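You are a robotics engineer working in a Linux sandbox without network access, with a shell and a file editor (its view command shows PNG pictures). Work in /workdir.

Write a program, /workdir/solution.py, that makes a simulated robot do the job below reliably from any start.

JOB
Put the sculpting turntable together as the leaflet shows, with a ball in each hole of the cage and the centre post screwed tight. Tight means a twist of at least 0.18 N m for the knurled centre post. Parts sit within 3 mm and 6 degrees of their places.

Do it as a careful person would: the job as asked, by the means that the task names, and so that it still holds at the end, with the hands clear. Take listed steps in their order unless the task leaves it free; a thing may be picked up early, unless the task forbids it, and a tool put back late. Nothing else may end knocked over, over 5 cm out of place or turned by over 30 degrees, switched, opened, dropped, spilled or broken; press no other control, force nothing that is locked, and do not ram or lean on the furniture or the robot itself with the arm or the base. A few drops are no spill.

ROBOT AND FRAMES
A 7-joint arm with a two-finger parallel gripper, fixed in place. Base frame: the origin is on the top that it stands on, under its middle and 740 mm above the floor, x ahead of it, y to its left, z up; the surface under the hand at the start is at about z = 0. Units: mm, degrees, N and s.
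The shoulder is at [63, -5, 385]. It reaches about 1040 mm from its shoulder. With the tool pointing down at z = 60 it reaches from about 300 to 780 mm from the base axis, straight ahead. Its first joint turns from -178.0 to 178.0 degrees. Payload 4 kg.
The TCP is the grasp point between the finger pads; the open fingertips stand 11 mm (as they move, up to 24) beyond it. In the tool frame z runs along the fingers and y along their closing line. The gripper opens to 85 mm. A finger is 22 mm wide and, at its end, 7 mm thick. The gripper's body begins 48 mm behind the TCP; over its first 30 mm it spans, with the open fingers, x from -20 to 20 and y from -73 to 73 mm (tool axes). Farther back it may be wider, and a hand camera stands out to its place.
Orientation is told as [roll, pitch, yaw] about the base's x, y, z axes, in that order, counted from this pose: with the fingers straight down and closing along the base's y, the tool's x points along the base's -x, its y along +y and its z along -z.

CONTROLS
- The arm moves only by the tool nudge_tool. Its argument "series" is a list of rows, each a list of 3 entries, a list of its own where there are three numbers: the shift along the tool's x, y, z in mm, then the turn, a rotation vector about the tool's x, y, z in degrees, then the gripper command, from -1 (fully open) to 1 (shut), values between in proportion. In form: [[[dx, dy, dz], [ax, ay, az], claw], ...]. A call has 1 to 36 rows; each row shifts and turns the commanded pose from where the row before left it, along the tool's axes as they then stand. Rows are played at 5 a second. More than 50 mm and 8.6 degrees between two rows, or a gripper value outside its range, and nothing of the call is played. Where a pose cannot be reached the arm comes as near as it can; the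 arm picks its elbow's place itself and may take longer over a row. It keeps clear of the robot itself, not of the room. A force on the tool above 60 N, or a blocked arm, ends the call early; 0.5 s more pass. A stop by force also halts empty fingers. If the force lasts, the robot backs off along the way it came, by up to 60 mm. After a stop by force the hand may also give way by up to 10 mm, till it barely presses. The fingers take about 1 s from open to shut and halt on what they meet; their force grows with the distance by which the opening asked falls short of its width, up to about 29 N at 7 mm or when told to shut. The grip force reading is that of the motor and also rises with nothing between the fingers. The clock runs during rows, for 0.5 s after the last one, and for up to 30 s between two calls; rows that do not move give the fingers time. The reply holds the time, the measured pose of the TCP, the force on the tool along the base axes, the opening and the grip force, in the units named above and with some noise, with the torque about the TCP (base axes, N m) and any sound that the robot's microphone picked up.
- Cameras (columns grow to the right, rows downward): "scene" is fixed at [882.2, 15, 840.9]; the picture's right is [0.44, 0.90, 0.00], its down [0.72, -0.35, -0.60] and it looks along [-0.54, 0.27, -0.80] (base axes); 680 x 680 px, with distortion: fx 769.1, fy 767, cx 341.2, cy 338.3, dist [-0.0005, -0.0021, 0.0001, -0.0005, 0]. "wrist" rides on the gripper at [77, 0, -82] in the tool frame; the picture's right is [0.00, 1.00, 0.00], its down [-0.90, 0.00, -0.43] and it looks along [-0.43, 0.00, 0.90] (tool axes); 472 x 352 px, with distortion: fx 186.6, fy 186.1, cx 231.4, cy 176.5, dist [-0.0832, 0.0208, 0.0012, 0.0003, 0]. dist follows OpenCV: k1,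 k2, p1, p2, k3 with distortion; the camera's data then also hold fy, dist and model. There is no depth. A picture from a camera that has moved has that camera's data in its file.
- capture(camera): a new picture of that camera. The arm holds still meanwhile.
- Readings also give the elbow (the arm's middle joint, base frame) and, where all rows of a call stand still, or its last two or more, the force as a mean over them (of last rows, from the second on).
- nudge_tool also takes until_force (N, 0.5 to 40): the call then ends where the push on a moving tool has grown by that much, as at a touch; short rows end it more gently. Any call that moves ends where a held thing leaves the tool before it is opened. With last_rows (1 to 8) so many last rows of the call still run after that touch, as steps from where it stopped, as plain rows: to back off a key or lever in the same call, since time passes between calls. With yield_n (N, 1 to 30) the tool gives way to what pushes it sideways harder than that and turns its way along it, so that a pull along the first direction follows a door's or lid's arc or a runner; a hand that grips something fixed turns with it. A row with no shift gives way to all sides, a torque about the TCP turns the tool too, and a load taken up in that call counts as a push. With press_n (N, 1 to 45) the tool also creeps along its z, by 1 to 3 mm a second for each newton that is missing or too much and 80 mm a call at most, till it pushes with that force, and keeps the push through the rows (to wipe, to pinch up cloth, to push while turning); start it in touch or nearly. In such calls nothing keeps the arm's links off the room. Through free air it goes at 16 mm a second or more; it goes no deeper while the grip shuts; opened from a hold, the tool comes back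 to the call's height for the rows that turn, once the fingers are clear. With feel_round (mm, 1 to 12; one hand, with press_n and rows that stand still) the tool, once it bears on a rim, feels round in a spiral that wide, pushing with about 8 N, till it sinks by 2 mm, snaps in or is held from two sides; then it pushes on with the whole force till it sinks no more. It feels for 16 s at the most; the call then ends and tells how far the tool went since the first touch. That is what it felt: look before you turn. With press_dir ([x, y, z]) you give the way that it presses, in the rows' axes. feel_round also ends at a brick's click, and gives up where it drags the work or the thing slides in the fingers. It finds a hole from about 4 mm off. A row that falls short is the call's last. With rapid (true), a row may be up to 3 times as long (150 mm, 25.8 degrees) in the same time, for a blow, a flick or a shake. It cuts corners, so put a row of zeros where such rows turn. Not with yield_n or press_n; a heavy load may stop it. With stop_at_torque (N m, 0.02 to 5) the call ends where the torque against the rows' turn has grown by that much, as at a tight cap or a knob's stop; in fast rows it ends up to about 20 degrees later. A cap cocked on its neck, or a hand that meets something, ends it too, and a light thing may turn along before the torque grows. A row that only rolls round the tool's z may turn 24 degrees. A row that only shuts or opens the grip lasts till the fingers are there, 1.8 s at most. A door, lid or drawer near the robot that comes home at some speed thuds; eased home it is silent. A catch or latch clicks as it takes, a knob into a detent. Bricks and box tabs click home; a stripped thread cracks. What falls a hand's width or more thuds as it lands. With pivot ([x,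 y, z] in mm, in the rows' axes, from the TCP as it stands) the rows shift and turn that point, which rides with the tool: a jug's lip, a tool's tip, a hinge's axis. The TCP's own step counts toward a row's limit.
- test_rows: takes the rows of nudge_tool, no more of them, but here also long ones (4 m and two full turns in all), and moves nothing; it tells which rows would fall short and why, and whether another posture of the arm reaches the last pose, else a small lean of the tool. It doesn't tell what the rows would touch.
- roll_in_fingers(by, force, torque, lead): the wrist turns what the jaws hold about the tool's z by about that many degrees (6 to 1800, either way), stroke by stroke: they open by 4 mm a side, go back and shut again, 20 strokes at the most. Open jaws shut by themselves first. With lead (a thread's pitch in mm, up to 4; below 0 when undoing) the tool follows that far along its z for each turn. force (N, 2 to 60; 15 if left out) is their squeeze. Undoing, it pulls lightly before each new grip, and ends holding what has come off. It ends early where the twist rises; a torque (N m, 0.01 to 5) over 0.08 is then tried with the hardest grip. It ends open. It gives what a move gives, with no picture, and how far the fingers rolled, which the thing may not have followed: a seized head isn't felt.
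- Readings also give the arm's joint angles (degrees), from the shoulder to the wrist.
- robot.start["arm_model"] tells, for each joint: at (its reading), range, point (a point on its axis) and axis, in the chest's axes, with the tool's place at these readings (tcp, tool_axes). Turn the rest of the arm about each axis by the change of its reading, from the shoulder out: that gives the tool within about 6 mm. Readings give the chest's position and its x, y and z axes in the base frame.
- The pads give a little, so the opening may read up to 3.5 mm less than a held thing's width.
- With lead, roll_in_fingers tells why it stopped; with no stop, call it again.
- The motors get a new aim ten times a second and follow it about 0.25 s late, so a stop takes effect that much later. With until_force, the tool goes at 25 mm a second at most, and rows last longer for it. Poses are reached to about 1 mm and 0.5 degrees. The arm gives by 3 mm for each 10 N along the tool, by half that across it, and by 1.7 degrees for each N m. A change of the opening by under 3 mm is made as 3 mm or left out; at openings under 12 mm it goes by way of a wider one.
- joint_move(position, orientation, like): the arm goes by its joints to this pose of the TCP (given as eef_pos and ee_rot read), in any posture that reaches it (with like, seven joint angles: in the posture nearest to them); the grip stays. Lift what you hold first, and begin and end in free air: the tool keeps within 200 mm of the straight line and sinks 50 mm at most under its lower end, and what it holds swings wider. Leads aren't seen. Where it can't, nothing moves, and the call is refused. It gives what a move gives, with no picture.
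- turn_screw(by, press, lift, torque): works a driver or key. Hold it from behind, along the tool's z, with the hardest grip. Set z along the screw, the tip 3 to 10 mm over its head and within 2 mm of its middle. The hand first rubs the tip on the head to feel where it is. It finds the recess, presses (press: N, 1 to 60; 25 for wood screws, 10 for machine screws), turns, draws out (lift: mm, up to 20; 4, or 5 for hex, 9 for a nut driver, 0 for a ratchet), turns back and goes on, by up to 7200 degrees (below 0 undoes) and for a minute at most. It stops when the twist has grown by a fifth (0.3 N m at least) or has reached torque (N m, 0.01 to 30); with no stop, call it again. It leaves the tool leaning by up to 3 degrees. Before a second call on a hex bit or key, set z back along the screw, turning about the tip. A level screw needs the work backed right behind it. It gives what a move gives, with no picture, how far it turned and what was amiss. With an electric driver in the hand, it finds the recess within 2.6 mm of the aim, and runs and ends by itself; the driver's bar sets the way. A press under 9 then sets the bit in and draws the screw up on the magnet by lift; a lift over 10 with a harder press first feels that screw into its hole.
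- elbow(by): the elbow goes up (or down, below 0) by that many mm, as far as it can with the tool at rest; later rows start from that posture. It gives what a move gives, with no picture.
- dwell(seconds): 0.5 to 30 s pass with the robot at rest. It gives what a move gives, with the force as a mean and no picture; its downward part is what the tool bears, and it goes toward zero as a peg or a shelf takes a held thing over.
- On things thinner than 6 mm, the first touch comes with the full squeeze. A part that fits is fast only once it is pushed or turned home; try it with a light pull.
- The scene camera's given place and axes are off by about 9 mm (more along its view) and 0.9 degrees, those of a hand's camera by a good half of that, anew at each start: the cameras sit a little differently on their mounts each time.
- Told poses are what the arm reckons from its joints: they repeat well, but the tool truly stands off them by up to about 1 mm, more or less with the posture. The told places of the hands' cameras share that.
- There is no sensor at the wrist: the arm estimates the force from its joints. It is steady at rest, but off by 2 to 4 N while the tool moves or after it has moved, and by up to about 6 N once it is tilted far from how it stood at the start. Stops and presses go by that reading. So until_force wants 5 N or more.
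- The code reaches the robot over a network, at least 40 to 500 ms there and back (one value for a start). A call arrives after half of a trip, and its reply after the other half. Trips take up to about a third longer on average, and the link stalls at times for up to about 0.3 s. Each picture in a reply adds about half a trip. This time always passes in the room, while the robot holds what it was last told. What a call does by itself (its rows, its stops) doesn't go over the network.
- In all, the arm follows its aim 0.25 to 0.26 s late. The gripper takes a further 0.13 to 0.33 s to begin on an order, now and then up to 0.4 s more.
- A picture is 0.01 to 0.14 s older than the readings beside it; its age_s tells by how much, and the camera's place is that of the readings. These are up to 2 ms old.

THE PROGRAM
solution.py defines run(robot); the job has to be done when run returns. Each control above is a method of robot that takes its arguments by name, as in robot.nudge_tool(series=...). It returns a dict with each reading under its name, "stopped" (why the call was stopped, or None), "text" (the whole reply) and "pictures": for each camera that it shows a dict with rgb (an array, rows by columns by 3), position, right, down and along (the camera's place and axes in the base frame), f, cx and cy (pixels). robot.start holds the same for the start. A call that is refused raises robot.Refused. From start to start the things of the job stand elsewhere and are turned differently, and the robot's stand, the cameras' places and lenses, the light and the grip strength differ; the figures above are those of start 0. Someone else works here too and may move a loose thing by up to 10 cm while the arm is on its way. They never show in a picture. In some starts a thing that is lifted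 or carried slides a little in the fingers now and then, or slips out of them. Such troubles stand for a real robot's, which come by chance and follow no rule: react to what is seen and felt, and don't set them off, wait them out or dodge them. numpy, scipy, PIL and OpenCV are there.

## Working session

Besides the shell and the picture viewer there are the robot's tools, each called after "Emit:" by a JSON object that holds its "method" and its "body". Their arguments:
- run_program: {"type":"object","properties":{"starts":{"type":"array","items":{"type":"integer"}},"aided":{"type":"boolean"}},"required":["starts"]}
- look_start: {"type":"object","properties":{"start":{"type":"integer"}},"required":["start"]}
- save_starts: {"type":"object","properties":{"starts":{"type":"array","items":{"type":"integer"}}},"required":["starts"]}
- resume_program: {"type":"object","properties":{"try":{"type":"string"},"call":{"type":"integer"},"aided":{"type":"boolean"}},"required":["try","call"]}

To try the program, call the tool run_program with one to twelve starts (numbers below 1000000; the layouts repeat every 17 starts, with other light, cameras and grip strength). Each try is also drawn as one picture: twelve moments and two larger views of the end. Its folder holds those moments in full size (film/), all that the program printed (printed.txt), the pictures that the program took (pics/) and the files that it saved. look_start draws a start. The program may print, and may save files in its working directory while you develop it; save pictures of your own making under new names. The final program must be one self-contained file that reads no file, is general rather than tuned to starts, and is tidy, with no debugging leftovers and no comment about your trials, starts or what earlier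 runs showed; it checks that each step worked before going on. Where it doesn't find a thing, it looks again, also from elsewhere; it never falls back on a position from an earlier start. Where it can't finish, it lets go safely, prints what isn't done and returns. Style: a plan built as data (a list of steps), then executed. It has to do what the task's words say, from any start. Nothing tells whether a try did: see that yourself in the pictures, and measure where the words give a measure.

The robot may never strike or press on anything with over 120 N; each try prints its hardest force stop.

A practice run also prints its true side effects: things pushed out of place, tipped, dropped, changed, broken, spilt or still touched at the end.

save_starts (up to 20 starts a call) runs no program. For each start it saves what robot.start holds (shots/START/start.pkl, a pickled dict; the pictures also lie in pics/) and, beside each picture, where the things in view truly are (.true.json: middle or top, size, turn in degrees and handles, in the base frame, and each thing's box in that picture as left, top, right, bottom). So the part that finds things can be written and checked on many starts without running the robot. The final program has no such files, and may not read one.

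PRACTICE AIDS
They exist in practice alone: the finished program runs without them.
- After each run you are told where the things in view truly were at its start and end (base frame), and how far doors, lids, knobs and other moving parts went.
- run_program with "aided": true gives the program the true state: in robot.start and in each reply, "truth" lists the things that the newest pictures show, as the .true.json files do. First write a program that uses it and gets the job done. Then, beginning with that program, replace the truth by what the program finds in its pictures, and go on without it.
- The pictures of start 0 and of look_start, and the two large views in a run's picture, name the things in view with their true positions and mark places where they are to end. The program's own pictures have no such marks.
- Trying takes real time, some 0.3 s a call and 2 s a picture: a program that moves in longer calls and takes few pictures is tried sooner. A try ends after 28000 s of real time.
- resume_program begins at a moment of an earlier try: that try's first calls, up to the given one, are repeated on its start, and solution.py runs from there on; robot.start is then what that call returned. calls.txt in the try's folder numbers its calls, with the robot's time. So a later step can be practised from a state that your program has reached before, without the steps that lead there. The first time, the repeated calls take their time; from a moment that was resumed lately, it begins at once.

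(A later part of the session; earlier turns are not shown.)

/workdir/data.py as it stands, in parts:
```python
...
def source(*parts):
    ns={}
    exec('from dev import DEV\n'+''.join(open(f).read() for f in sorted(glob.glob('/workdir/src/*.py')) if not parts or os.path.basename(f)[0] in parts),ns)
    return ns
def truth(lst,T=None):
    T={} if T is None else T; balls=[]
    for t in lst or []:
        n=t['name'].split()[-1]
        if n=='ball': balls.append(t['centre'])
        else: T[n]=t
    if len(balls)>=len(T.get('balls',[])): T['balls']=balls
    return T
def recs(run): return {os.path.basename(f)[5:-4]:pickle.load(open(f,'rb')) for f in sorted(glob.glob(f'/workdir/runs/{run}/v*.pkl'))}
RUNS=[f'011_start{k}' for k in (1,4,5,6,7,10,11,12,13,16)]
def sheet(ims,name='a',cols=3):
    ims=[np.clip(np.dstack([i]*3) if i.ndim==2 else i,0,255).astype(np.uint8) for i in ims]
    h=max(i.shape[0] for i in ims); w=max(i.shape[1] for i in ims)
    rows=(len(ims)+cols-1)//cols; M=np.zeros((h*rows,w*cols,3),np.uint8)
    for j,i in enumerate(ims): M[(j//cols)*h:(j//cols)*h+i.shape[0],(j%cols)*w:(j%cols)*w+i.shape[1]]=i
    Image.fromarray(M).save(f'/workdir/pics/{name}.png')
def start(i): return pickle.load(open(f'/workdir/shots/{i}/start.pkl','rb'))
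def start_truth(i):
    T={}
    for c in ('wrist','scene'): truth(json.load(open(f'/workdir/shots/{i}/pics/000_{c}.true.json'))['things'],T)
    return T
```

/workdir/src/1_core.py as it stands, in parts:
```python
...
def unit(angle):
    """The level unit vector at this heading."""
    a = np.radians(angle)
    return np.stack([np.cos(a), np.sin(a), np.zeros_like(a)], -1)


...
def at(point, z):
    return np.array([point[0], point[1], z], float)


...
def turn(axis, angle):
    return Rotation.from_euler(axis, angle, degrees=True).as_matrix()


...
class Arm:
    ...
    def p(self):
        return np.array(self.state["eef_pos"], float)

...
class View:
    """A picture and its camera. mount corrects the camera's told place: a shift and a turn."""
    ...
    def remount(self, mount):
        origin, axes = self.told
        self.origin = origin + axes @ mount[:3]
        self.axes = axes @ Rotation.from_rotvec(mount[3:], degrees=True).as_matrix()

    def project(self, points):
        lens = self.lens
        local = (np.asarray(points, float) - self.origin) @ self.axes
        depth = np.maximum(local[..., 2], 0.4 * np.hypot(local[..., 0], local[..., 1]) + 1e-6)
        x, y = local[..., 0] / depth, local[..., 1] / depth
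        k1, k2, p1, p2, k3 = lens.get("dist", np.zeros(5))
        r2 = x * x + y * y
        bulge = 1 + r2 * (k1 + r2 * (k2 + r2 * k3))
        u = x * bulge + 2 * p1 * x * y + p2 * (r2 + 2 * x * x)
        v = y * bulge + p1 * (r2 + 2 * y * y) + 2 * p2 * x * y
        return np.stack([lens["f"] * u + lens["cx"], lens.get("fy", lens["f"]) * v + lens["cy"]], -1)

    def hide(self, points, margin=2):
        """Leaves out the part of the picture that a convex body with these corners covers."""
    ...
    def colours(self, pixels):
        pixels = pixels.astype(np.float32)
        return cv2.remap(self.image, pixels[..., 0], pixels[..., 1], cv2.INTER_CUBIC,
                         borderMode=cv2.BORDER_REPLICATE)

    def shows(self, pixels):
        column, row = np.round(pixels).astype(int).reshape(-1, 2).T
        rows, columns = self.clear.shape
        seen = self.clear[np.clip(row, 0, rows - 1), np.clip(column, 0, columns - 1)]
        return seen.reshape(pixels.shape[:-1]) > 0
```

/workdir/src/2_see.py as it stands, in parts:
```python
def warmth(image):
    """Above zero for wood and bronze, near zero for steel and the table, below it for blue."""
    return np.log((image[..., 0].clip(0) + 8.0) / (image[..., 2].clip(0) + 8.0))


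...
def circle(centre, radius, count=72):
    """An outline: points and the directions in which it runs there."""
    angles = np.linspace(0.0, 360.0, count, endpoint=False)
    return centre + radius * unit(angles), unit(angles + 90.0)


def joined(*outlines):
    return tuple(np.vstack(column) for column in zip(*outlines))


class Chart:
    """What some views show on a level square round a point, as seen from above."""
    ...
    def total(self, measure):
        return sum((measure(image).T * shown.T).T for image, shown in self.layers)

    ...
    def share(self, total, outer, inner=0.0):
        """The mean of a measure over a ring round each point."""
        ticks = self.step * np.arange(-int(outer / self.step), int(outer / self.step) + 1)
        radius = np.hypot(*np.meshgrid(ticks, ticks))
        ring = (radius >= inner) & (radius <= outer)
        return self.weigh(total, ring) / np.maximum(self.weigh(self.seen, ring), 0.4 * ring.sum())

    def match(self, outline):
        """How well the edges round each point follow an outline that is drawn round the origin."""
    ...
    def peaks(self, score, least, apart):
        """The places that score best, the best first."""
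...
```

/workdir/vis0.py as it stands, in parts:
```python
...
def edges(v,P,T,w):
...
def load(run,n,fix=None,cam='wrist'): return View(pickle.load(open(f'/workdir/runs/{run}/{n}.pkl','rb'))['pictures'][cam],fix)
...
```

```bash
cd /workdir && cat > t1.py <<'E'
from data import *
import time
globals().update(source('1','2'))
np.set_printoptions(linewidth=200,precision=0,suppress=True)
O=np.zeros(3)
def show(c,T):
    blue=c.share(c.total(lambda im:np.clip((-warmth(im)-.1)/.15,0,1)),72,58)
    W=c.total(woodiness)
    w=c.share(W,125,85); n=c.share(c.edges[...,0],54,38)
    e=c.match(circle(O,63,180))
    sc=e*np.clip(w/.6,0,1)*np.clip(1.3-2.2*n+3*blue,0,1)
    return ''.join(f" | {p[:2]-T} {v:.2f} e{e[ix]:.2f} n{n[ix]:.2f}" for p,v,ix in c.peaks(sc,.05,60)[:2])
for i in range(17):
    s=start(i); T=start_truth(i); out=f"{i}"
    for cam in ('scene','wrist'):
        hand=(np.array(s['eef_pos']),turn('xyz',s['ee_rot'])@np.diag([-1.,1,-1]),s['opening']) if cam=='wrist' else None
        c=Chart([View(s['pictures'][cam],hand=hand)],np.array([60,0,34.5]),860,2.5)
        out+=' |'+show(c,np.array(T.get('foot',{'centre':[430,250]})['centre'][:2]))
    print(out)
for run in RUNS:
    R=recs(run); T=truth(R['high0']['truth']); out=run[9:]
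    for k in ('high0','high2'):
        out+=' |'+show(Chart([View(R[k]['pic'],hand=R[k]['hand'])],np.array([60,0,34.5]),860,2.5),np.array(T['foot']['centre'][:2]))
    print(out)
E
python3 t1.py
```

```text
0 | | [2. 7.] 0.86 e0.86 n0.00 | [202.  60.] 0.38 e0.38 n0.10 | | [-2. -6.] 0.82 e0.82 n0.07 | [-182.  -50.] 0.34 e0.66 n0.36
1 | | [-10.  20.] 0.67 e0.67 n0.04 | [208.  72.] 0.36 e0.36 n0.14 | | [-10.  -0.] 0.60 e0.60 n0.00 | [192.  54.] 0.31 e0.31 n0.02
2 | | [15. 22.] 0.89 e0.89 n0.01 | [-162.  -28.] 0.33 e0.71 n0.38 | | [-5. 20.] 0.80 e0.80 n0.04 | [-185.  -38.] 0.32 e0.32 n0.13
3 | | [ 5. -8.] 0.90 e0.90 n0.00 | [190.  45.] 0.36 e0.40 n0.19 | | [ -2. -30.] 0.55 e0.55 n0.01 | [180.  22.] 0.42 e0.42 n0.03
4 | | [ 10. -10.] 0.80 e0.80 n0.13 | [220.  40.] 0.34 e0.34 n0.09 | | [  2. -10.] 0.66 e0.66 n0.03 | [-190.  -48.] 0.38 e0.81 n0.38
5 | | [12. -3.] 0.89 e0.89 n0.00 | [-165.  -56.] 0.36 e0.71 n0.36 | | [ 0. -3.] 0.74 e0.74 n0.06 | [188.  62.] 0.31 e0.31 n0.03
6 | | [-10. -20.] 0.80 e0.80 n0.06 | [202.  37.] 0.40 e0.41 n0.14 | | [-8. -3.] 0.76 e0.76 n0.04 | [-188.  -96.] 0.33 e0.80 n0.40
7 | | [ 4. -5.] 0.83 e0.83 n0.05 | [  62. -218.] 0.35 e0.35 n0.05 | | [-6. -8.] 0.79 e0.79 n0.01 | [  57. -202.] 0.30 e0.30 n0.04
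8 | | [ 18. -10.] 0.87 e0.87 n0.00 | [215.  47.] 0.35 e0.38 n0.17 | | [-2.  2.] 0.58 e0.58 n0.03 | [188.  67.] 0.28 e0.29 n0.02
9 | | [-8.  7.] 0.73 e0.73 n0.10 | [205.  60.] 0.35 e0.40 n0.20 | | [0. 7.] 0.83 e0.83 n0.00 | [200.  60.] 0.33 e0.33 n0.05
10 | | [-10. -10.] 0.82 e0.82 n0.04 | [198.  44.] 0.37 e0.41 n0.18 | | [ 0. -0.] 0.83 e0.83 n0.00 | [195.  57.] 0.34 e0.34 n0.05
11 | | [8. 2.] 0.90 e0.90 n0.00 | [-178.  -46.] 0.38 e0.82 n0.38 | | [ 0. -8.] 0.78 e0.78 n0.00 | [195.  44.] 0.34 e0.35 n0.06
12 | | [-10.  17.] 0.87 e0.87 n0.04 | [202.  70.] 0.37 e0.40 n0.17 | | [2. 4.] 0.73 e0.73 n0.02 | [192.  70.] 0.30 e0.30 n0.02
13 | | [-32.  12.] 0.61 e0.61 n0.05 | [195.  62.] 0.37 e0.37 n0.13 | | [5. 2.] 0.80 e0.80 n0.01 | [205.  57.] 0.35 e0.35 n0.05
14 | | [ 0. 14.] 0.84 e0.84 n0.00 | [-182.  -36.] 0.41 e0.79 n0.35 | | [-10.  -3.] 0.53 e0.53 n0.02 | [-195.  -40.] 0.29 e0.69 n0.40
15 | | [5. 2.] 0.85 e0.85 n0.02 | [222.  54.] 0.39 e0.39 n0.10 | | [ 0. -6.] 0.76 e0.76 n0.00 | [190.  54.] 0.45 e0.45 n0.08
16 | | [8. 4.] 0.84 e0.84 n0.01 | [168.  54.] 0.35 e0.35 n0.01 | | [ 2. -6.] 0.68 e0.68 n0.03 | [-185.  -48.] 0.39 e0.80 n0.37
1 | | [-8. -0.] 0.68 e0.68 n0.06 | [190.  67.] 0.35 e0.35 n0.06 | | [ 5. -0.] 0.74 e0.75 n0.14 | [200.  67.] 0.40 e0.40 n0.09
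4 | | [-5. -6.] 0.74 e0.74 n0.05 | [192.  60.] 0.33 e0.33 n0.08 | | [5. 4.] 0.76 e0.76 n0.13 | [202.  70.] 0.35 e0.35 n0.11
5 | | [ 0. -3.] 0.80 e0.80 n0.05 | [190.  62.] 0.35 e0.35 n0.04 | | [0. 2.] 0.83 e0.83 n0.15 | [192.  70.] 0.39 e0.39 n0.12
6 | | [-8. -0.] 0.83 e0.83 n0.08 | [188.  60.] 0.35 e0.35 n0.04 | | [8. 4.] 0.86 e0.86 n0.18 | [202.  70.] 0.41 e0.41 n0.12
7 | | [-8. -8.] 0.85 e0.85 n0.02 | [  54. -202.] 0.32 e0.32 n0.05 | | [7. 8.] 0.77 e0.77 n0.12 | [  67. -188.] 0.45 e0.45 n0.08
10 | | [0. 2.] 0.83 e0.83 n0.07 | [192.  64.] 0.36 e0.36 n0.03 | | [ 2. -0.] 0.85 e0.85 n0.14 | [195.  64.] 0.43 e0.43 n0.12
11 | | [-5. -3.] 0.85 e0.85 n0.08 | [188.  57.] 0.36 e0.36 n0.09 | | [5. 4.] 0.82 e0.86 n0.16 | [198.  67.] 0.41 e0.41 n0.10
12 | | [5. 2.] 0.82 e0.82 n0.06 | [195.  64.] 0.37 e0.37 n0.03 | | [ 0. -6.] 0.83 e0.83 n0.14 | [190.  60.] 0.42 e0.42 n0.11
13 | | [-2.  4.] 0.87 e0.87 n0.04 | [-180.  -40.] 0.35 e0.64 n0.34 | | [ 2. -6.] 0.79 e0.79 n0.11 | [195.  62.] 0.36 e0.36 n0.11
16 | | [-2. -3.] 0.72 e0.72 n0.05 | [145.  50.] 0.33 e0.33 n0.06 | | [0. 4.] 0.74 e0.80 n0.17 | [148.  57.] 0.44 e0.44 n0.06
```

```bash
cd /workdir && cat >> src/2_see.py <<'E'


def edges_near(view, outline, reach):
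    """Looks across an outline, reach pixels to either side, for the strongest edge.

    Returns the edge's pixels, the directions of the search, where the outline is in view
    and where an edge was found.
    """
    points, runs = outline
    pixels = view.project(points)
    along = view.project(points + 0.1 * runs) - pixels
    across = along[:, ::-1] * (1, -1) / (np.linalg.norm(along, axis=1, keepdims=True) + 1e-9)
    offsets = np.arange(-reach - 0.5, reach + 0.51, 0.25)
    line = pixels[:, None] + offsets[None, :, None] * across[:, None]
    profile = view.colours(line)
    slope = np.linalg.norm(profile[:, 4:] - profile[:, :-4], axis=2)
    best = slope.argmax(1)
    inner = np.clip(best, 1, slope.shape[1] - 2)
    before, peak, after = (slope[np.arange(len(best)), inner + k] for k in (-1, 0, 1))
    offset = offsets[inner + 2] + 0.125 * (before - after) / np.minimum(before - 2 * peak + after, -1e-6)
    shown = view.shows(line).all(1) & runs.any(1)
    found = shown & (best == inner) & (peak > 6.0)
    return pixels + np.where(found, offset, 0.0)[:, None] * across, across, shown, found


def fit(views, shape, guess, spread, reaches=(4, 2.5, 1.5), remount=False):
    """Adjusts a state till its outline, shape(state, eye), lies on the edges in the views.

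    spread tells how far each figure of the guess may be off. With remount, the last six figures
    are the camera's mount. Returns the state and the share of the outline that has an edge.
    """
    def outlines(state):
        for view in views:
            if remount:
                view.remount(state[-6:])
            yield view, shape(state, view.origin)

    def misses(state):
        return [((view.project(points) - pixels) * across).sum(1)[found]
                for (view, (points, _)), (pixels, across, _, found) in zip(outlines(state), edges)]

    state = guess = np.array(guess, float)
    for reach in reaches:
        edges = [edges_near(view, outline, reach) for view, outline in outlines(state)]
        state = least_squares(lambda s: np.concatenate(misses(s) + [0.3 * (s - guess) / spread]),
                              state, loss="cauchy", f_scale=reach / 4.0, max_nfev=15).x
    shown = sum(edge[2].sum() for edge in edges)
    drawn = sum(runs.any(1).sum() for _, (_, runs) in outlines(state))
    return state, (np.abs(np.concatenate(misses(state))) < 0.8).sum() / max(shown, 0.35 * drawn)
E
cat > t2.py <<'E'
from data import *
import time,sys
globals().update(source('1','2'))
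np.set_printoptions(linewidth=200,precision=2,suppress=True)
O=np.zeros(3)
def rim(c,r,eye,n=72):
    P,T=circle(c,r,n); T=T*(((P-c)@(eye-P))[:,None]<r*.25*(eye[2]-c[2])); return P,T
G=dict(rf=62.15,rc=63,zc=18.5,rh=10.2,Rh=46,rp=72,zp=31.5,rb=25.8,zb=34.5,ri=20.,rbh=4.5)
def foot(s,eye,g=G): return circle(at(s,34.5),g['rf'])
def holes(s,g=G): return joined(*[circle(at(s,g['zc'])+g['Rh']*unit(s[2]+60.*k),g['rh'],12) for k in range(6)])
def cage(s,eye,g=G): return joined(rim(at(s,g['zc']),g['rc'],eye),holes(s,g))
def plate(s,eye,g=G): return joined(circle(at(s,g['zp']),g['rp']),circle(at(s,g['zp']),g['ri'],24))
def bush(s,eye,g=G): return joined(rim(at(s,g['zb']),g['rb'],eye,48),circle(at(s,g['zb']),g['rbh'],12))
def scene(s,eye,g=G): return joined(foot(s[:2],eye,g),cage(s[2:5],eye,g),plate(s[5:7],eye,g),bush(s[7:9],eye,g))
if __name__=='__main__':
  M={}
  for run in RUNS:
    t=time.time()
    R=recs(run); T={}
    for k in ('high0','high1','high2','high3'): truth(R[k]['truth'],T)
    names=[k for k in R if k[:3] in('hig','low')]
    V=[View(R[k]['pic'],hand=R[k]['hand']) for k in names]
    f=np.array(T['foot']['centre'][:2])
    s,q=fit(V,foot,np.r_[f+(3,-2),np.zeros(6)],np.r_[20,20,5,5,5,.5,.5,.5],(12,8,5,3,2),True)
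    out=f"{run[9:]:3} foot {s[:2]-f} m{s[2:]} q{q:.2f}"
    x0=np.r_[f,T['cage']['centre'][:2],T['cage']['yaw'],T['plate']['centre'][:2],T['bush']['centre'][:2]]
    V=[View(R[k]['pic'],s[2:],hand=R[k]['hand']) for k in names]
    s,q=fit(V,scene,np.r_[x0,s[2:]],np.r_[np.full(9,20),5,5,5,.5,.5,.5],(4,2.5,1.5,1.5),True); m=s[-6:]; M[run]=m
    print(out,f"| all m{m} q{q:.2f} d{s[:9]-x0} {time.time()-t:.1f}s")
    out='      hover:'
    for n,sh,x in (('cage',cage,x0[2:5]),('plate',plate,x0[5:7]),('bush',bush,truth(R['bush']['truth'])['bush']['centre'][:2])):
        v=View(R[n]['pic'],m,R[n]['hand']); s,q=fit([v],sh,x,20); out+=f" {n} {(s[:2]-x[:2])@v.hand[1][:2,:2]} q{q:.2f}"
    for k in ('low0','low1','low2','low3'):
        v=View(R[k]['pic'],m,R[k]['hand']); s,q=fit([v],foot,f,20); out+=f" {s-f}"
    print(out)
  pickle.dump(M,open('mounts.pkl','wb'))
E
python3 t2.py
```

```text
Traceback (most recent call last):
  File "/workdir/t2.py", line 28, in <module>
    s,q=fit(V,scene,np.r_[x0,s[2:]],np.r_[np.full(9,20),5,5,5,.5,.5,.5],(4,2.5,1.5,1.5),True); m=s[-6:]; M[run]=m
        ~~~^^^^^^^^^^^^^^^^^^^^^^^^^^^^^^^^^^^^^^^^^^^^^^^^^^^^^^^^^^^^^^^^^^^^^^^^^^^^^^^^^^
  File "<string>", line 412, in fit
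  File "<string>", line 404, in outlines
  File "/workdir/t2.py", line 14, in scene
    def scene(s,eye,g=G): return joined(foot(s[:2],eye,g),cage(s[2:5],eye,g),plate(s[5:7],eye,g),bush(s[7:9],eye,g))
                                                          ~~~~^^^^^^^^^^^^^^
  File "/workdir/t2.py", line 11, in cage
    def cage(s,eye,g=G): return joined(rim(at(s,g['zc']),g['rc'],eye),holes(s,g))
                                       ~~~^^^^^^^^^^^^^^^^^^^^^^^^^^^
  File "/workdir/t2.py", line 7, in rim
    P,T=circle(c,r,n); T=T*(((P-c)@(eye-P))[:,None]<r*.25*(eye[2]-c[2])); return P,T
                             ~~~~~^^~~~~~~
ValueError: matmul: Input operand 1 has a mismatch in its core dimension 0, with gufunc signature (n?,k),(k,m?)->(n?,m?) (size 72 is different from 3)
```

```bash
cd /workdir && sed -i 's/T=T\*(((P-c)@(eye-P))\[:,None\]<r/T=T*(((P-c)*(eye-P)).sum(1)[:,None]<r/' t2.py && python3 t2.py
```

```text
1   foot [-0.82 -1.5 ] m[ 0.46  0.68 12.19 -0.14  0.19 -0.03] q0.85 | all m[ 0.83  1.28 12.12  0.03  0.09 -0.06] q0.80 d[-0.71 -1.45 -0.73 -4.02  0.96 -1.87  0.39 -1.21 -3.66] 2.4s
      hover: cage [-1.46 -0.15] q0.83 plate [-2.04  0.18] q0.72 bush [-1.54 -0.5 ] q0.84 [-1.2  -1.46] [-0.61 -1.28] [-0.7  -1.12] [-0.31 -1.61]
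4   foot [ 1.11 -1.05] m[ 8.11 -0.87 11.9  -0.17 -0.22 -0.51] q0.99 | all m[ 8.43 -0.39 12.12 -0.04 -0.35 -0.36] q0.96 d[ 1.12 -1.04  1.29 -0.81 -0.16  1.79 -1.37  1.61 -0.75] 2.8s
      hover: cage [-1.11  0.5 ] q0.97 plate [-1.6   1.28] q0.71 bush [-1.44  0.37] q0.90 [ 1.1  -1.14] [ 0.88 -0.93] [ 1.03 -1.17] [ 1.26 -0.77]
5   foot [ 0.2  -0.76] m[-0.48 -1.78 -2.15 -0.49  0.55  0.31] q0.94 | all m[ 0.04 -0.85 -2.25 -0.27  0.34  0.63] q0.89 d[ 0.25 -0.74  1.27 -1.79 -0.21 -0.12  0.7   0.24 -2.03] 3.0s
      hover: cage [-0.85  0.07] q0.83 plate [-1.42  0.43] q0.84 bush [ 5.96 -3.45] q0.82 [ 0.17 -0.7 ] [ 0.16 -0.84] [ 0.16 -0.88] [ 0.27 -0.71]
6   foot [0.18 0.9 ] m[ 1.31  1.82  5.32 -0.65  0.29  0.24] q0.96 | all m[ 1.38  2.37  5.53 -0.49  0.28  0.21] q0.91 d[ 0.24  0.91  0.34  2.1  -0.37  0.75 -0.06  1.14  1.44] 2.1s
      hover: cage [0.9  0.29] q0.82 plate [0.87 0.32] q0.72 bush [ 1.36 -0.31] q0.88 [0.53 1.09] [-0.17  0.59] [0.13 0.81] [0.01 1.13]
7   foot [-1.08  0.36] m[ 4.35  1.28  4.25 -0.47  0.89 -0.13] q0.90 | all m[ 4.54  2.49  3.52 -0.29  0.89 -0.3 ] q0.84 d[-0.94  0.44 -2.51 -1.33  0.41  0.79  1.56 -2.25  0.78] 3.1s
      hover: cage [-0.57  0.27] q0.76 plate [-1.45  0.23] q0.88 bush [ 0.04 -0.03] q0.82 [-0.94  0.15] [-1.05  0.49] [-0.84  0.45] [-1.01  0.49]
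10  foot [0.66 0.37] m[-0.62  0.2   0.06 -0.19 -0.11  0.09] q0.95 | all m[-0.2   0.83 -0.06 -0.02 -0.28  0.27] q0.89 d[ 0.73  0.4   1.25  1.21 -0.9   0.75 -0.18  0.96  0.2 ] 3.2s
      hover: cage [0.49 0.73] q0.78 plate [0.19 0.8 ] q0.85 bush [0.77 0.52] q0.86 [0.62 0.46] [0.82 0.41] [0.62 0.38] [0.7 0.3]
11  foot [ 1.17 -0.7 ] m[ 3.24  1.32 -2.43 -0.61  0.09  0.31] q0.95 | all m[ 3.84  2.13 -2.42 -0.4  -0.15  0.64] q0.94 d[ 1.27 -0.75  1.17  2.03 -0.88  2.42 -3.71  3.69  1.67] 3.3s
      hover: cage [-0.79  0.61] q0.84 plate [-1.28  1.09] q0.73 bush [-0.82  0.24] q0.96 [ 0.75 -0.92] [ 1.14 -0.49] [ 1.28 -0.74] [ 1.55 -0.88]
12  foot [ 1.32 -0.59] m[-2.43 -1.89 -6.85 -0.19 -0.28  0.12] q0.97 | all m[-1.65 -1.28 -7.01 -0.03 -0.6   0.69] q0.94 d[ 1.36 -0.56  1.3   1.31 -0.99  1.97 -2.68  2.82  0.21] 2.9s
      hover: cage [-0.66  0.82] q0.86 plate [-0.99  0.81] q0.81 bush [-0.44  0.77] q0.90 [ 1.19 -0.61] [ 1.27 -0.36] [ 1.4  -0.61] [ 1.39 -0.57]
13  foot [0.72 0.48] m[-1.12 -1.4  -1.63  0.39 -0.33  0.04] q0.96 | all m[-0.88 -0.98 -1.67  0.5  -0.42  0.1 ] q0.91 d[ 0.75  0.51  1.18  1.95 -0.71  1.45 -0.96  1.59  0.25] 3.8s
      hover: cage [0.82 0.46] q0.82 plate [0.38 0.49] q0.61 bush [0.94 0.61] q0.90 [0.65 0.28] [0.88 0.55] [0.77 0.58] [0.65 0.64]
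16  foot [-0.44  0.07] m[ 3.63 -7.29  6.65 -0.86  0.09  0.15] q0.95 | all m[ 4.14 -6.54  6.73 -0.63 -0.1   0.4 ] q0.90 d[-0.37  0.07 -0.25  1.84 -1.21  0.22 -1.38  1.38  1.97] 2.8s
      hover: cage [ 0.63 -0.29] q0.75 plate [-0.27 -0.67] q0.78 bush [ 0.47 -0.4 ] q0.85 [-0.56  0.02] [-0.46  0.1 ] [-0.29  0.08] [-0.34  0.11]
```

```bash
cd /workdir && cat > t3.py <<'E'
from t2 import *
M=pickle.load(open('mounts.pkl','rb')); A=[]
keys=['rf','rc','zc','rh','Rh','rp','zp','rb','zb','ri','rbh']
for run in RUNS:
    if run.endswith('t5'): continue
    R=recs(run); T={}
    for k in ('high0','high1','high2','high3'): truth(R[k]['truth'],T)
    names=[k for k in R if k[:3] not in('hig',)]
    V=[View(dict(R[k]['pic']),M[run],hand=R[k]['hand']) for k in names]
    L=dict(V[0].lens)
    x0=np.r_[T['foot']['centre'][:2],T['cage']['centre'][:2],T['cage']['yaw'],T['plate']['centre'][:2],T['bush']['centre'][:2]]
    def sh(s,eye):
        for v in V: v.lens['cx']=L['cx']+s[20]; v.lens['cy']=L['cy']+s[21]
        return scene(s,eye,dict(zip(keys,s[9:20])))
    g0=np.array([G[k] for k in keys])
    s,q=fit(V,sh,np.r_[x0,g0,0,0,M[run]],np.r_[np.full(9,20),np.full(11,2),2,2,5,5,5,.5,.5,.5],(4,2.5,1.5,1.5),True)
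    print(run[9:].ljust(3),s[9:22],s[-6:],round(q,2)); A.append(s[9:22])
print(dict(zip(keys+['cx','cy'],np.median(A,0).round(2).tolist())))
E
python3 t3.py
```

```text
1   [62.73 63.33 20.01  9.44 45.97 72.   33.23 25.75 36.22 20.81  3.91 -0.72  0.06] [ 1.03  2.17 10.54  0.11 -0.36  0.52] 0.89
4   [61.98 63.2  18.06  9.69 46.02 71.77 31.88 25.63 34.45 20.78  4.26 -0.43 -0.45] [ 8.44 -0.69 12.55  0.03 -0.45 -0.42] 0.95
6   [62.8  63.18 19.97  9.53 45.99 71.99 33.77 25.55 36.12 20.82  3.9  -0.44 -0.91] [ 1.26  3.02  3.75 -0.2   0.24 -0.08] 0.9
7   [62.41 63.38 18.19  9.34 46.09 71.8  31.86 25.68 34.59 20.62  3.69 -0.09 -0.61] [ 4.9   2.73  2.99 -0.12  0.65  0.14] 0.85
10  [62.34 63.31 18.17  9.51 46.06 71.93 31.96 25.73 34.48 20.57  3.88 -0.4  -0.42] [-0.49  0.68 -0.53  0.04 -0.27  0.11] 0.92
11  [62.84 63.35 19.78  9.55 46.06 71.87 33.86 25.98 35.98 20.73  3.9  -0.46 -0.49] [ 3.28  2.83 -4.26 -0.23  0.05 -0.1 ] 0.92
12  [62.29 63.33 18.12  9.54 46.05 71.88 32.08 25.47 34.71 20.6   4.04 -0.55 -0.53] [-2.39 -1.21 -7.21  0.13 -0.46  0.18] 0.93
13  [62.2  63.39 17.59  9.58 46.07 72.   32.45 25.67 34.3  20.66  3.91 -0.69 -0.71] [-1.48 -1.23 -1.69  0.64 -0.37 -0.26] 0.92
16  [62.12 63.35 18.14  9.46 45.99 71.82 31.97 25.78 34.31 20.71  4.1  -0.55 -0.43] [ 3.57 -6.51  6.72 -0.49  0.01 -0.08] 0.94
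{'rf': 62.34, 'rc': 63.33, 'zc': 18.17, 'rh': 9.53, 'Rh': 46.05, 'rp': 71.88, 'zp': 32.08, 'rb': 25.68, 'zb': 34.59, 'ri': 20.71, 'rbh': 3.91, 'cx': -0.46, 'cy': -0.49}
```

```bash
cd /workdir && python3 - <<'E'
s=open('src/1_core.py').read()
s=s.replace('''        return np.stack([lens["f"] * u + lens["cx"], lens.get("fy", lens["f"]) * v + lens["cy"]], -1)
''','''        return np.stack([lens["f"] * u + lens["cx"],
                         lens.get("fy", lens["f"]) * v + lens["cy"]], -1) - 0.5
''')
open('src/1_core.py','w').write(s)
s=open('t2.py').read()
s=s.replace("G=dict(rf=62.15,rc=63,zc=18.5,rh=10.2,Rh=46,rp=72,zp=31.5,rb=25.8,zb=34.5,ri=20.,rbh=4.5)","G=dict(rf=62.25,rc=63.3,zc=18.2,rh=9.5,Rh=46,rp=71.9,zp=32,rb=25.7,zb=34.5,ri=20.7,rbh=3.9)")
s=s.replace("names=[k for k in R if k[:3] in('hig','low')]\n    V=[View(R[k]['pic'],hand=R[k]['hand']) for k in names]","names=[k for k in R if k[:3] in('hig','low')]\n    V=[View(R[k]['pic'],hand=R[k]['hand']) for k in names]; names+=['out0','out2']")
open('t2.py','w').write(s)
E
python3 t2.py
cat > t4.py <<'E'
from t2 import *
np.set_printoptions(precision=0)
M=pickle.load(open('mounts.pkl','rb'))
def pk(c,sc,T,n=2,apart=40): 
    return ''.join(f" {p[:2]-T[:2]} {v:.2f}" for p,v,ix in c.peaks(sc,.05,apart)[:n]).ljust(38)
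for run in RUNS:
    R=recs(run); T={}
    for k in ('high0','high1','high2','high3'): truth(R[k]['truth'],T)
    f=at(T['foot']['centre'],0)
    for names in (['high0','high1','high2','high3'],['out0','out1','out2']):
        V=[View(R[k]['pic'],M[run],hand=R[k]['hand']) for k in names]; t=time.time()
        c=Chart(V,at(f,18.2),450,1.5); ring=c.match(circle(O,63.3,180))
        H=np.array([c.match(joined(*[circle(46*unit(y+60.*k),9.5,24) for k in range(6)])) for y in np.arange(0,60,4.)])
        out=run[9:].ljust(3)+'cage'+pk(c,np.minimum(ring,H.max(0)),T['cage']['centre'])
        c=Chart(V,at(f,32),450,1.5); out+='plate'+pk(c,np.minimum(c.match(circle(O,71.9,180)),c.match(circle(O,20.7,72))),T['plate']['centre'])
        c=Chart(V,at(f,34.5),450,1.5); out+='bush'+pk(c,np.minimum(c.match(circle(O,25.7,72)),1.3*c.match(circle(O,3.9,24))),T['bush']['centre'])
        print(out,round(time.time()-t,1))
E
python3 t4.py
```

```text
1   foot [-0.82 -1.5 ] m[ 0.53  0.7  12.05 -0.01  0.05 -0.1 ] q0.87 | all m[ 1.33  1.07 12.4   0.14 -0.31  0.46] q0.87 d[-0.78 -1.56 -0.63 -1.86  0.1  -1.37 -1.88 -0.4  -1.97] 2.6s
      hover: cage [-1.56 -0.32] q0.98 plate [-1.82 -0.14] q1.00 bush [-1.33 -0.73] q0.84 [-1.35 -1.44] [-0.82 -1.33] [-0.94 -1.12] [-0.36 -1.59]
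4   foot [ 1.11 -1.06] m[ 8.15 -0.88 11.76 -0.04 -0.35 -0.59] q0.99 | all m[ 8.31 -0.57 12.31  0.07 -0.45 -0.39] q0.97 d[ 1.19 -1.11  1.31 -0.78 -0.05  1.38 -1.33  1.52 -0.75] 2.2s
      hover: cage [-1.24  0.53] q0.82 plate [-1.42  1.28] q1.00 bush [-1.27  0.41] q0.85 [ 1.08 -1.13] [ 0.8  -0.92] [ 1.   -1.24] [ 1.29 -0.77]
5   foot [ 0.21 -0.75] m[-0.44 -1.79 -2.34 -0.36  0.42  0.22] q0.94 | all m[ 0.21 -0.95 -2.48 -0.16  0.06  1.  ] q0.91 d[ 0.24 -0.75  0.56 -0.42  0.    0.36 -0.9   0.6  -0.32] 2.1s
      hover: cage [-0.94 -0.18] q0.91 plate [-1.15  0.06] q1.00 bush [ 5.63 -4.25] q0.91 [ 0.18 -0.7 ] [ 0.15 -0.76] [ 0.14 -0.82] [ 0.23 -0.76]
6   foot [0.19 0.9 ] m[ 1.35  1.81  5.19 -0.52  0.15  0.17] q0.96 | all m[ 1.07  2.32  5.36 -0.37  0.3  -0.05] q0.93 d[ 0.22  0.9   0.5   1.01 -0.34  0.28  0.83  0.51  0.96] 2.1s
      hover: cage [0.74 0.43] q0.98 plate [1.05 0.41] q1.00 bush [ 1.2  -0.12] q0.88 [0.56 1.03] [-0.14  0.61] [0.17 0.89] [0.05 1.14]
7   foot [-1.07  0.34] m[ 4.44  1.35  3.99 -0.34  0.73 -0.13] q0.89 | all m[ 4.62  2.65  3.21 -0.16  0.62  0.07] q0.88 d[-0.9   0.42 -1.01  0.09 -0.05 -0.84  0.83 -0.96  0.45] 2.2s
      hover: cage [-0.75 -0.17] q0.88 plate [-1.24 -0.08] q1.00 bush [-0.55 -0.42] q0.92 [-1.01  0.23] [-1.06  0.6 ] [-0.85  0.43] [-0.96  0.49]
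10  foot [0.67 0.36] m[-0.61  0.17 -0.11 -0.06 -0.24  0.02] q0.95 | all m[-0.57  0.8  -0.31  0.1  -0.28  0.07] q0.94 d[0.72 0.38 0.97 0.45 0.01 0.62 0.53 0.73 0.72] 2.4s
      hover: cage [0.34 0.78] q0.93 plate [0.45 0.79] q0.99 bush [0.38 0.64] q0.90 [0.63 0.45] [0.87 0.42] [0.65 0.4 ] [0.67 0.28]
11  foot [ 1.19 -0.72] m[ 3.28  1.3  -2.62 -0.48 -0.03  0.22] q0.94 | all m[ 3.09  1.94 -2.67 -0.3   0.08 -0.07] q0.94 d[ 1.29 -0.74  1.42 -0.48 -0.01  1.49 -0.94  1.56 -0.59] 2.1s
      hover: cage [-0.91  0.97] q0.96 plate [-1.02  1.43] q1.00 bush [-0.95  0.71] q0.94 [ 0.81 -1.  ] [ 1.19 -0.47] [ 1.26 -0.62] [ 1.48 -0.9 ]
12  foot [ 1.31 -0.61] m[-2.37 -1.85 -7.08 -0.05 -0.43  0.1 ] q0.97 | all m[-2.42 -1.29 -7.27  0.09 -0.44  0.17] q0.96 d[ 1.35 -0.58  1.32 -0.51 -0.06  1.47 -0.68  1.45 -0.58] 2.0s
      hover: cage [-0.71  0.99] q0.91 plate [-0.72  1.01] q0.98 bush [-0.73  0.94] q0.92 [ 1.22 -0.62] [ 1.32 -0.36] [ 1.41 -0.5 ] [ 1.3  -0.67]
13  foot [0.71 0.49] m[-1.11 -1.36 -1.86  0.52 -0.47 -0.02] q0.97 | all m[-1.38 -0.95 -1.98  0.62 -0.35 -0.24] q0.95 d[ 0.72  0.51  0.85  0.69 -0.06  1.    0.32  0.87  0.66] 2.3s
      hover: cage [0.62 0.63] q0.97 plate [0.45 0.63] q0.74 bush [0.51 0.79] q0.91 [0.61 0.32] [0.84 0.65] [0.82 0.57] [0.63 0.64]
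16  foot [-0.43  0.08] m[ 3.67 -7.26  6.47 -0.72 -0.05  0.1 ] q0.95 | all m[ 3.57 -6.69  6.61 -0.53  0.02 -0.08] q0.96 d[-0.37  0.08 -0.19  0.18 -0.01 -0.33  0.   -0.11  0.19] 1.9s
      hover: cage [ 0.48 -0.05] q0.95 plate [-0.1  -0.44] q0.99 bush [ 0.27 -0.02] q1.00 [-0.55  0.02] [-0.4  0.2] [-0.38  0.06] [-0.37  0.1 ]
1  cage [-1. -2.] 0.80 [624.  51.] 0.16      plate [-2. -2.] 0.81 [230. -64.] 0.27      bush [-1. -2.] 0.65 [576. -73.] 0.30       2.6
1  cage [-1. -2.] 0.73 [340. 320.] 0.18      plate [-1. -2.] 0.91 [-58. 160.] 0.29      bush [-1. -2.] 0.75 [276. 137.] 0.39       2.2
4  cage [2. 0.] 0.88 [628.  -4.] 0.17        plate [ 2. -2.] 0.84 [ 240. -100.] 0.32    bush [2. 0.] 0.78 [ 654. -166.] 0.29       2.3
4  cage [0. 0.] 0.85 [318. 328.] 0.17        plate [ 0. -0.] 0.90 [-54. 160.] 0.31      bush [1. 0.] 0.85 [352. 110.] 0.48         2.2
5  cage [0. 0.] 0.86 [629.  52.] 0.17        plate [ 0. -0.] 0.79 [-486.  384.] 0.32    bush [0. 0.] 0.82 [ 20. 129.] 0.25         2.7
5  cage [0. 0.] 0.80 [336. 315.] 0.16        plate [ 0. -0.] 0.91 [-79. 162.] 0.24      bush [ 86. -44.] 0.74 [332. 117.] 0.30     2.0
6  cage [0. 0.] 0.85 [626. 101.] 0.16        plate [0. 1.] 0.81 [-390. -150.] 0.28      bush [2. 1.] 0.74 [567. -82.] 0.25         2.3
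6  cage [0. 0.] 0.81 [335. 376.] 0.20        plate [0. 1.] 0.93 [-56. 163.] 0.27        bush [0. 1.] 0.74 [264. 193.] 0.33         2.4
7  cage [-0. -0.] 0.77 [ 145. -630.] 0.18    plate [-0.  1.] 0.74 [343. -47.] 0.28      bush [-0.  1.] 0.84 [196. -12.] 0.25       2.8
7  cage [-0. -0.] 0.73 [ 420. -326.] 0.19    plate [-0.  1.] 0.92 [160.  55.] 0.31      bush [-0.  1.] 0.88 [ 120. -305.] 0.33     2.6
10 cage [0. 0.] 0.83 [-30. -40.] 0.15        plate [0. 1.] 0.80 [234. -96.] 0.31        bush [0. 1.] 0.84 [378. -82.] 0.28         2.8
10 cage [0. 2.] 0.78 [340. 321.] 0.17        plate [0. 1.] 0.93 [-58. 162.] 0.25        bush [2. 1.] 0.81 [ 70. 104.] 0.29         2.5
11 cage [2. 0.] 0.86 [630.  51.] 0.17        plate [ 2. -0.] 0.82 [-394. -112.] 0.27    bush [2. 0.] 0.60 [630. -90.] 0.24         2.8
11 cage [2. 0.] 0.79 [323. 326.] 0.17        plate [ 0. -0.] 0.91 [-54. 160.] 0.32      bush [ 1. -2.] 0.76 [337. 118.] 0.39       2.5
12 cage [2. 0.] 0.87 [-31. -42.] 0.17        plate [ 2. -0.] 0.76 [-392. -114.] 0.28    bush [2. 0.] 0.85 [560. -80.] 0.31         2.7
12 cage [0. 0.] 0.85 [-28. -40.] 0.16        plate [ 2. -0.] 0.90 [ 11. 162.] 0.30      bush [0. 0.] 0.79 [326. 129.] 0.32         2.5
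13 cage [0. 0.] 0.84 [353. -48.] 0.16        plate [ 0. -0.] 0.82 [ 238. -101.] 0.32    bush [0. 1.] 0.88 [425. -83.] 0.25         2.6
13 cage [0. 2.] 0.84 [340. 321.] 0.18        plate [0. 1.] 0.91 [-56. 163.] 0.25        bush [0. 1.] 0.81 [119. 104.] 0.33         1.8
16 cage [0. 0.] 0.87 [628.  52.] 0.16        plate [0. 0.] 0.86 [-346. -103.] 0.28      bush [0. 0.] 0.68 [ 23. 128.] 0.24         2.0
16 cage [0. 0.] 0.78 [335. 318.] 0.18        plate [0. 0.] 0.91 [-32. 170.] 0.24        bush [0. 0.] 0.76 [335. 116.] 0.31         1.9
```

```bash
cd /workdir && cat > t5.py <<'E'
from t2 import *
np.set_printoptions(precision=1)
M=pickle.load(open('mounts.pkl','rb')); ims=[]
for run in RUNS:
    R=recs(run); T={}
    for k in ('high0','high1','high2','high3'): truth(R[k]['truth'],T)
    f=at(T['foot']['centre'],0); B=np.array(T['balls'])
    for names in (['ball'],['out2'],['out0','out1','out2']):
        V=[View(R[k]['pic'],M[run],hand=R[k]['hand']) for k in names]; t=time.time()
        c=Chart(V,at(B[0] if len(names)==1 else f,31),110 if len(names)==1 else 400,1.)
        ring=c.match(circle(O,9.8,48)); busy=c.share(c.edges[...,0],6.5); wood=c.share(c.total(woodiness),6.5)
        sc=ring*busy*(1-wood)
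        P=c.peaks(sc,.02,18); d=[np.linalg.norm(B[:,:2]-p[:2],axis=1).min() for p,v,ix in P]
        good=[(v,ring[ix],busy[ix],wood[ix],e) for (p,v,ix),e in zip(P,d) if e<5]; bad=[(v,ring[ix],busy[ix],wood[ix],*(p-f)[:2]) for (p,v,ix),e in zip(P,d) if e>=5]
        fm=lambda a:' '.join(f'{x:.2f}' for x in a)
        print(run[9:].ljust(3),names[0],len(good),'worst',fm(good[-1]),'maxerr %.1f'%max(g[4] for g in good),'| false',fm(bad[0]) if bad else '')
        if names==['ball']: ims.append(c.layers[0][0])
sheet(ims,'a',5)
E
python3 t5.py
```

```text
1   ball 6 worst 0.34 0.51 0.84 0.21 0.00 maxerr 3.0 | false 0.21 0.39 0.55 0.00 68.00 4.00
1   out2 6 worst 0.27 0.37 0.81 0.10 3.16 maxerr 4.2 | false 0.20 0.30 0.66 0.00 66.00 -19.00
1   out0 6 worst 0.27 0.38 0.82 0.13 2.24 maxerr 3.6 | false 0.36 0.56 0.64 0.00 137.00 225.00
4   ball 5 worst 0.38 0.47 0.92 0.11 1.00 maxerr 3.0 | false 0.49 0.57 0.87 0.00 228.00 -104.00
4   out2 6 worst 0.31 0.38 0.82 0.02 3.61 maxerr 3.6 | false 0.20 0.30 0.67 -0.00 68.00 -19.00
4   out0 6 worst 0.35 0.44 0.82 0.05 3.61 maxerr 4.2 | false 0.40 0.59 0.68 0.00 141.00 227.00
5   ball 6 worst 0.30 0.38 0.91 0.13 4.12 maxerr 4.1 | false 0.22 0.26 0.86 0.00 64.00 -26.00
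5   out2 6 worst 0.33 0.46 0.76 0.04 3.61 maxerr 3.6 | false 0.20 0.30 0.65 0.00 68.00 -18.00
5   out0 6 worst 0.25 0.35 0.77 0.08 2.24 maxerr 3.6 | false 0.32 0.55 0.58 0.00 135.00 222.00
6   ball 6 worst 0.37 0.52 0.89 0.20 2.83 maxerr 2.8 | false 0.22 0.26 0.84 0.00 65.00 -25.00
6   out2 6 worst 0.34 0.45 0.77 0.03 1.41 maxerr 2.0 | false 0.18 0.24 0.76 0.00 64.00 -24.00
6   out0 6 worst 0.35 0.47 0.77 0.05 1.00 maxerr 2.2 | false 0.34 0.59 0.58 0.00 138.00 227.00
7   ball 6 worst 0.40 0.49 0.87 0.04 3.61 maxerr 3.6 | false 0.23 0.28 0.83 0.00 -27.00 -65.00
7   out2 6 worst 0.30 0.39 0.78 0.01 1.41 maxerr 3.6 | false 0.15 0.22 0.66 -0.00 4.00 -68.00
7   out0 6 worst 0.29 0.40 0.78 0.09 2.24 maxerr 2.2 | false 0.53 0.70 0.75 0.00 114.00 333.00
10  ball 6 worst 0.29 0.41 0.91 0.23 3.00 maxerr 3.6 | false 0.24 0.28 0.86 0.01 66.00 -25.00
10  out2 6 worst 0.27 0.41 0.72 0.07 1.41 maxerr 1.4 | false 0.17 0.26 0.66 0.00 68.00 -16.00
10  out0 6 worst 0.25 0.39 0.77 0.15 1.00 maxerr 2.2 | false 0.29 0.58 0.50 0.00 137.00 227.00
11  ball 6 worst 0.27 0.38 0.86 0.17 2.24 maxerr 4.2 | false 0.22 0.37 0.60 0.00 70.00 5.00
11  out2 6 worst 0.32 0.43 0.83 0.12 1.00 maxerr 3.2 | false 0.19 0.29 0.66 0.00 69.00 -18.00
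11  out0 6 worst 0.28 0.40 0.76 0.09 3.00 maxerr 4.2 | false 0.39 0.57 0.68 0.00 141.00 226.00
12  ball 5 worst 0.29 0.39 0.91 0.19 3.16 maxerr 4.1 | false 0.44 0.55 0.87 0.06 229.00 -103.00
12  out2 6 worst 0.28 0.45 0.71 0.10 2.83 maxerr 3.0 | false 0.18 0.29 0.61 0.00 69.00 -17.00
12  out0 6 worst 0.23 0.36 0.78 0.18 2.24 maxerr 3.2 | false 0.42 0.72 0.58 0.00 205.00 223.00
13  ball 6 worst 0.34 0.43 0.90 0.12 3.16 maxerr 3.6 | false 0.23 0.27 0.86 0.00 65.00 -25.00
13  out2 6 worst 0.33 0.45 0.73 0.00 3.00 maxerr 3.0 | false 0.19 0.30 0.63 0.00 68.00 -17.00
13  out0 6 worst 0.34 0.46 0.79 0.06 1.41 maxerr 3.6 | false 0.36 0.59 0.61 0.00 137.00 227.00
16  ball 6 worst 0.32 0.42 0.91 0.16 3.61 maxerr 3.6 | false 0.22 0.28 0.82 0.03 65.00 -26.00
16  out2 6 worst 0.34 0.49 0.76 0.09 2.00 maxerr 2.8 | false 0.20 0.26 0.77 -0.00 64.00 -25.00
16  out0 6 worst 0.27 0.44 0.75 0.18 2.24 maxerr 2.2 | false 0.32 0.54 0.59 -0.00 -324.00 92.00
```

View /workdir/pics/a.png

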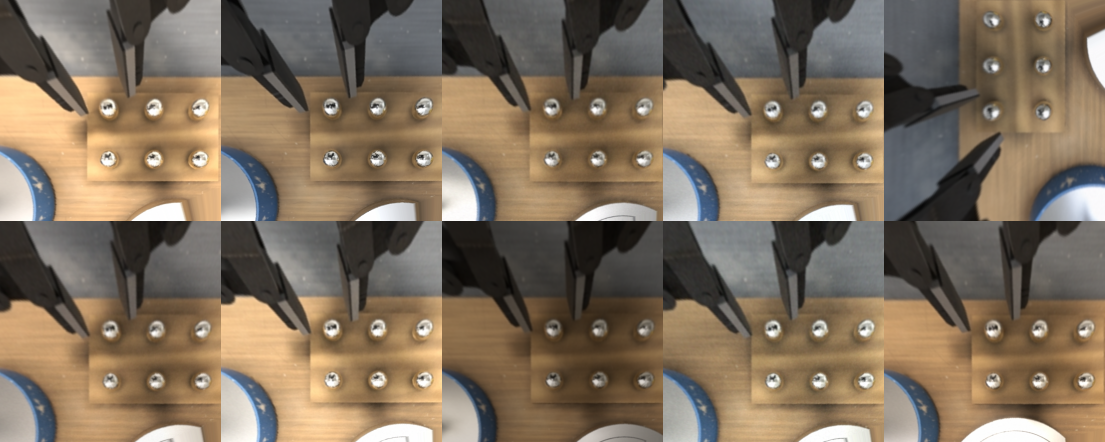

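```bash
cd /workdir && ls runs/003_start0 runs/003_start0/pics runs/006_start0 runs/002_start0| head -80; cat > t0.py <<'E'
from t2 import *
M=pickle.load(open('mounts.pkl','rb')); ims=[]
for run in RUNS[:6]:
    R=recs(run); B=np.array(truth(R['ball']['truth'])['balls'])
    c=Chart([View(R['ball']['pic'],M[run],hand=R['ball']['hand'])],at(B[0],34.4),18,.125); im=c.layers[0][0].copy()
    for r in (6.7,9.5): cv2.circle(im,(144,144),int(r*8),(255,0,0),1)
    ims.append(im)
sheet(ims,'a',6)
E
python3 t0.py
```

```text
runs/002_start0:
balls.pkl
bush.pkl
cage.pkl
calls.txt
film
film.png
foot0.pkl
foot120.pkl
foot180.pkl
foot60.pkl
grip-0.5.pkl
grip-1.pkl
grip0.25.pkl
grip0.5.pkl
grip0.75.pkl
grip0.pkl
grip1.pkl
pics
plate.pkl
post.pkl
printed.txt
solution.py

runs/003_start0:
ball_over.pkl
balls_done.pkl
cage_done.pkl
cage_down.pkl
cage_in.pkl
cage_over.pkl
cage_over2.pkl
cage_up.pkl
calls.txt
film
film.png
pics
printed.txt
solution.py

runs/003_start0/pics:
000_scene.json
000_scene.png
000_wrist.json
000_wrist.png
027_wrist.json
027_wrist.png
029_wrist.json
029_wrist.png
036_wrist.json
036_wrist.png
043_wrist.json
043_wrist.png
046_wrist.json
046_wrist.png
049_wrist.json
049_wrist.png
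050_scene.json
050_scene.png
067_wrist.json
067_wrist.png
172_wrist.json
172_wrist.png
173_scene.json
173_scene.png

runs/006_start0:
b_down.pkl
b_in.pkl
b_lift.pkl
b_over.pkl
calls.txt
film
film.png
p_90.pkl
p_done.pkl
p_down.pkl
p_in.pkl
p_lift.pkl
p_over.pkl
```

View /workdir/pics/a.png

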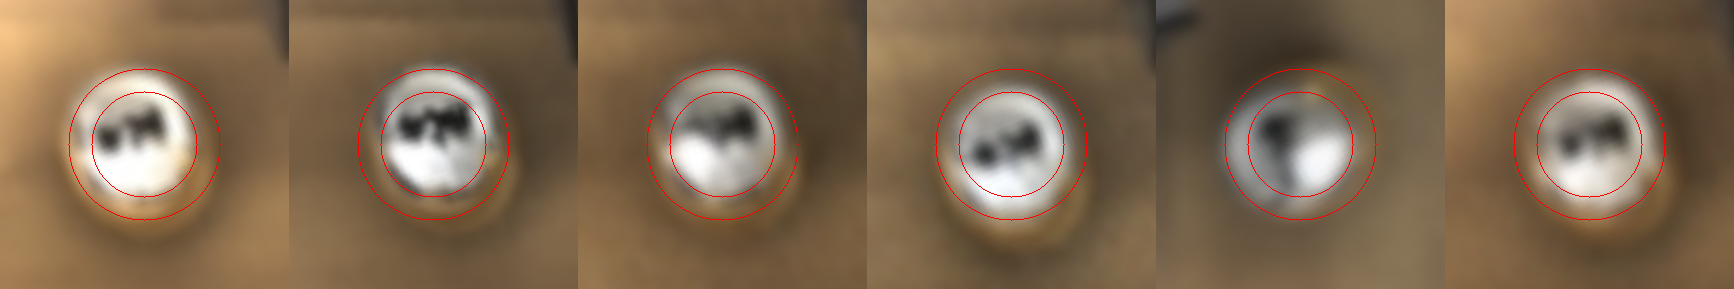

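```bash
cd /workdir && cat > t0.py <<'E'
from data import *
ims=[]
for r,ns in (('003_start0','cage_in cage_over cage_done ball_over balls_done'),('006_start0','p_lift p_over p_done b_lift b_over b_down')):
    for n in ns.split():
        d=pickle.load(open(f'runs/{r}/{n}.pkl','rb')); im=d['pictures']['wrist']['rgb'].copy(); cv2.putText(im,n,(5,340),0,.7,(255,0,0),2); ims.append(im)
print(os.listdir('runs/009_start0'),os.listdir('runs/008_start0'))
sheet(ims,'a',4)
E
python3 t0.py
```

```text
['end.pkl', 'touch.pkl', 'film', 'grip.pkl', 'calls.txt', 'solution.py', 'printed.txt', 'pics', 'over.pkl', 'film.png'] ['touch.pkl', 'film', 'grip.pkl', 'calls.txt', 'solution.py', 'stand.pkl', 'touch_s.pkl', 'open.pkl', 'printed.txt', 'lift.pkl', 'pics', 'pre.pkl', 'film.png']
```

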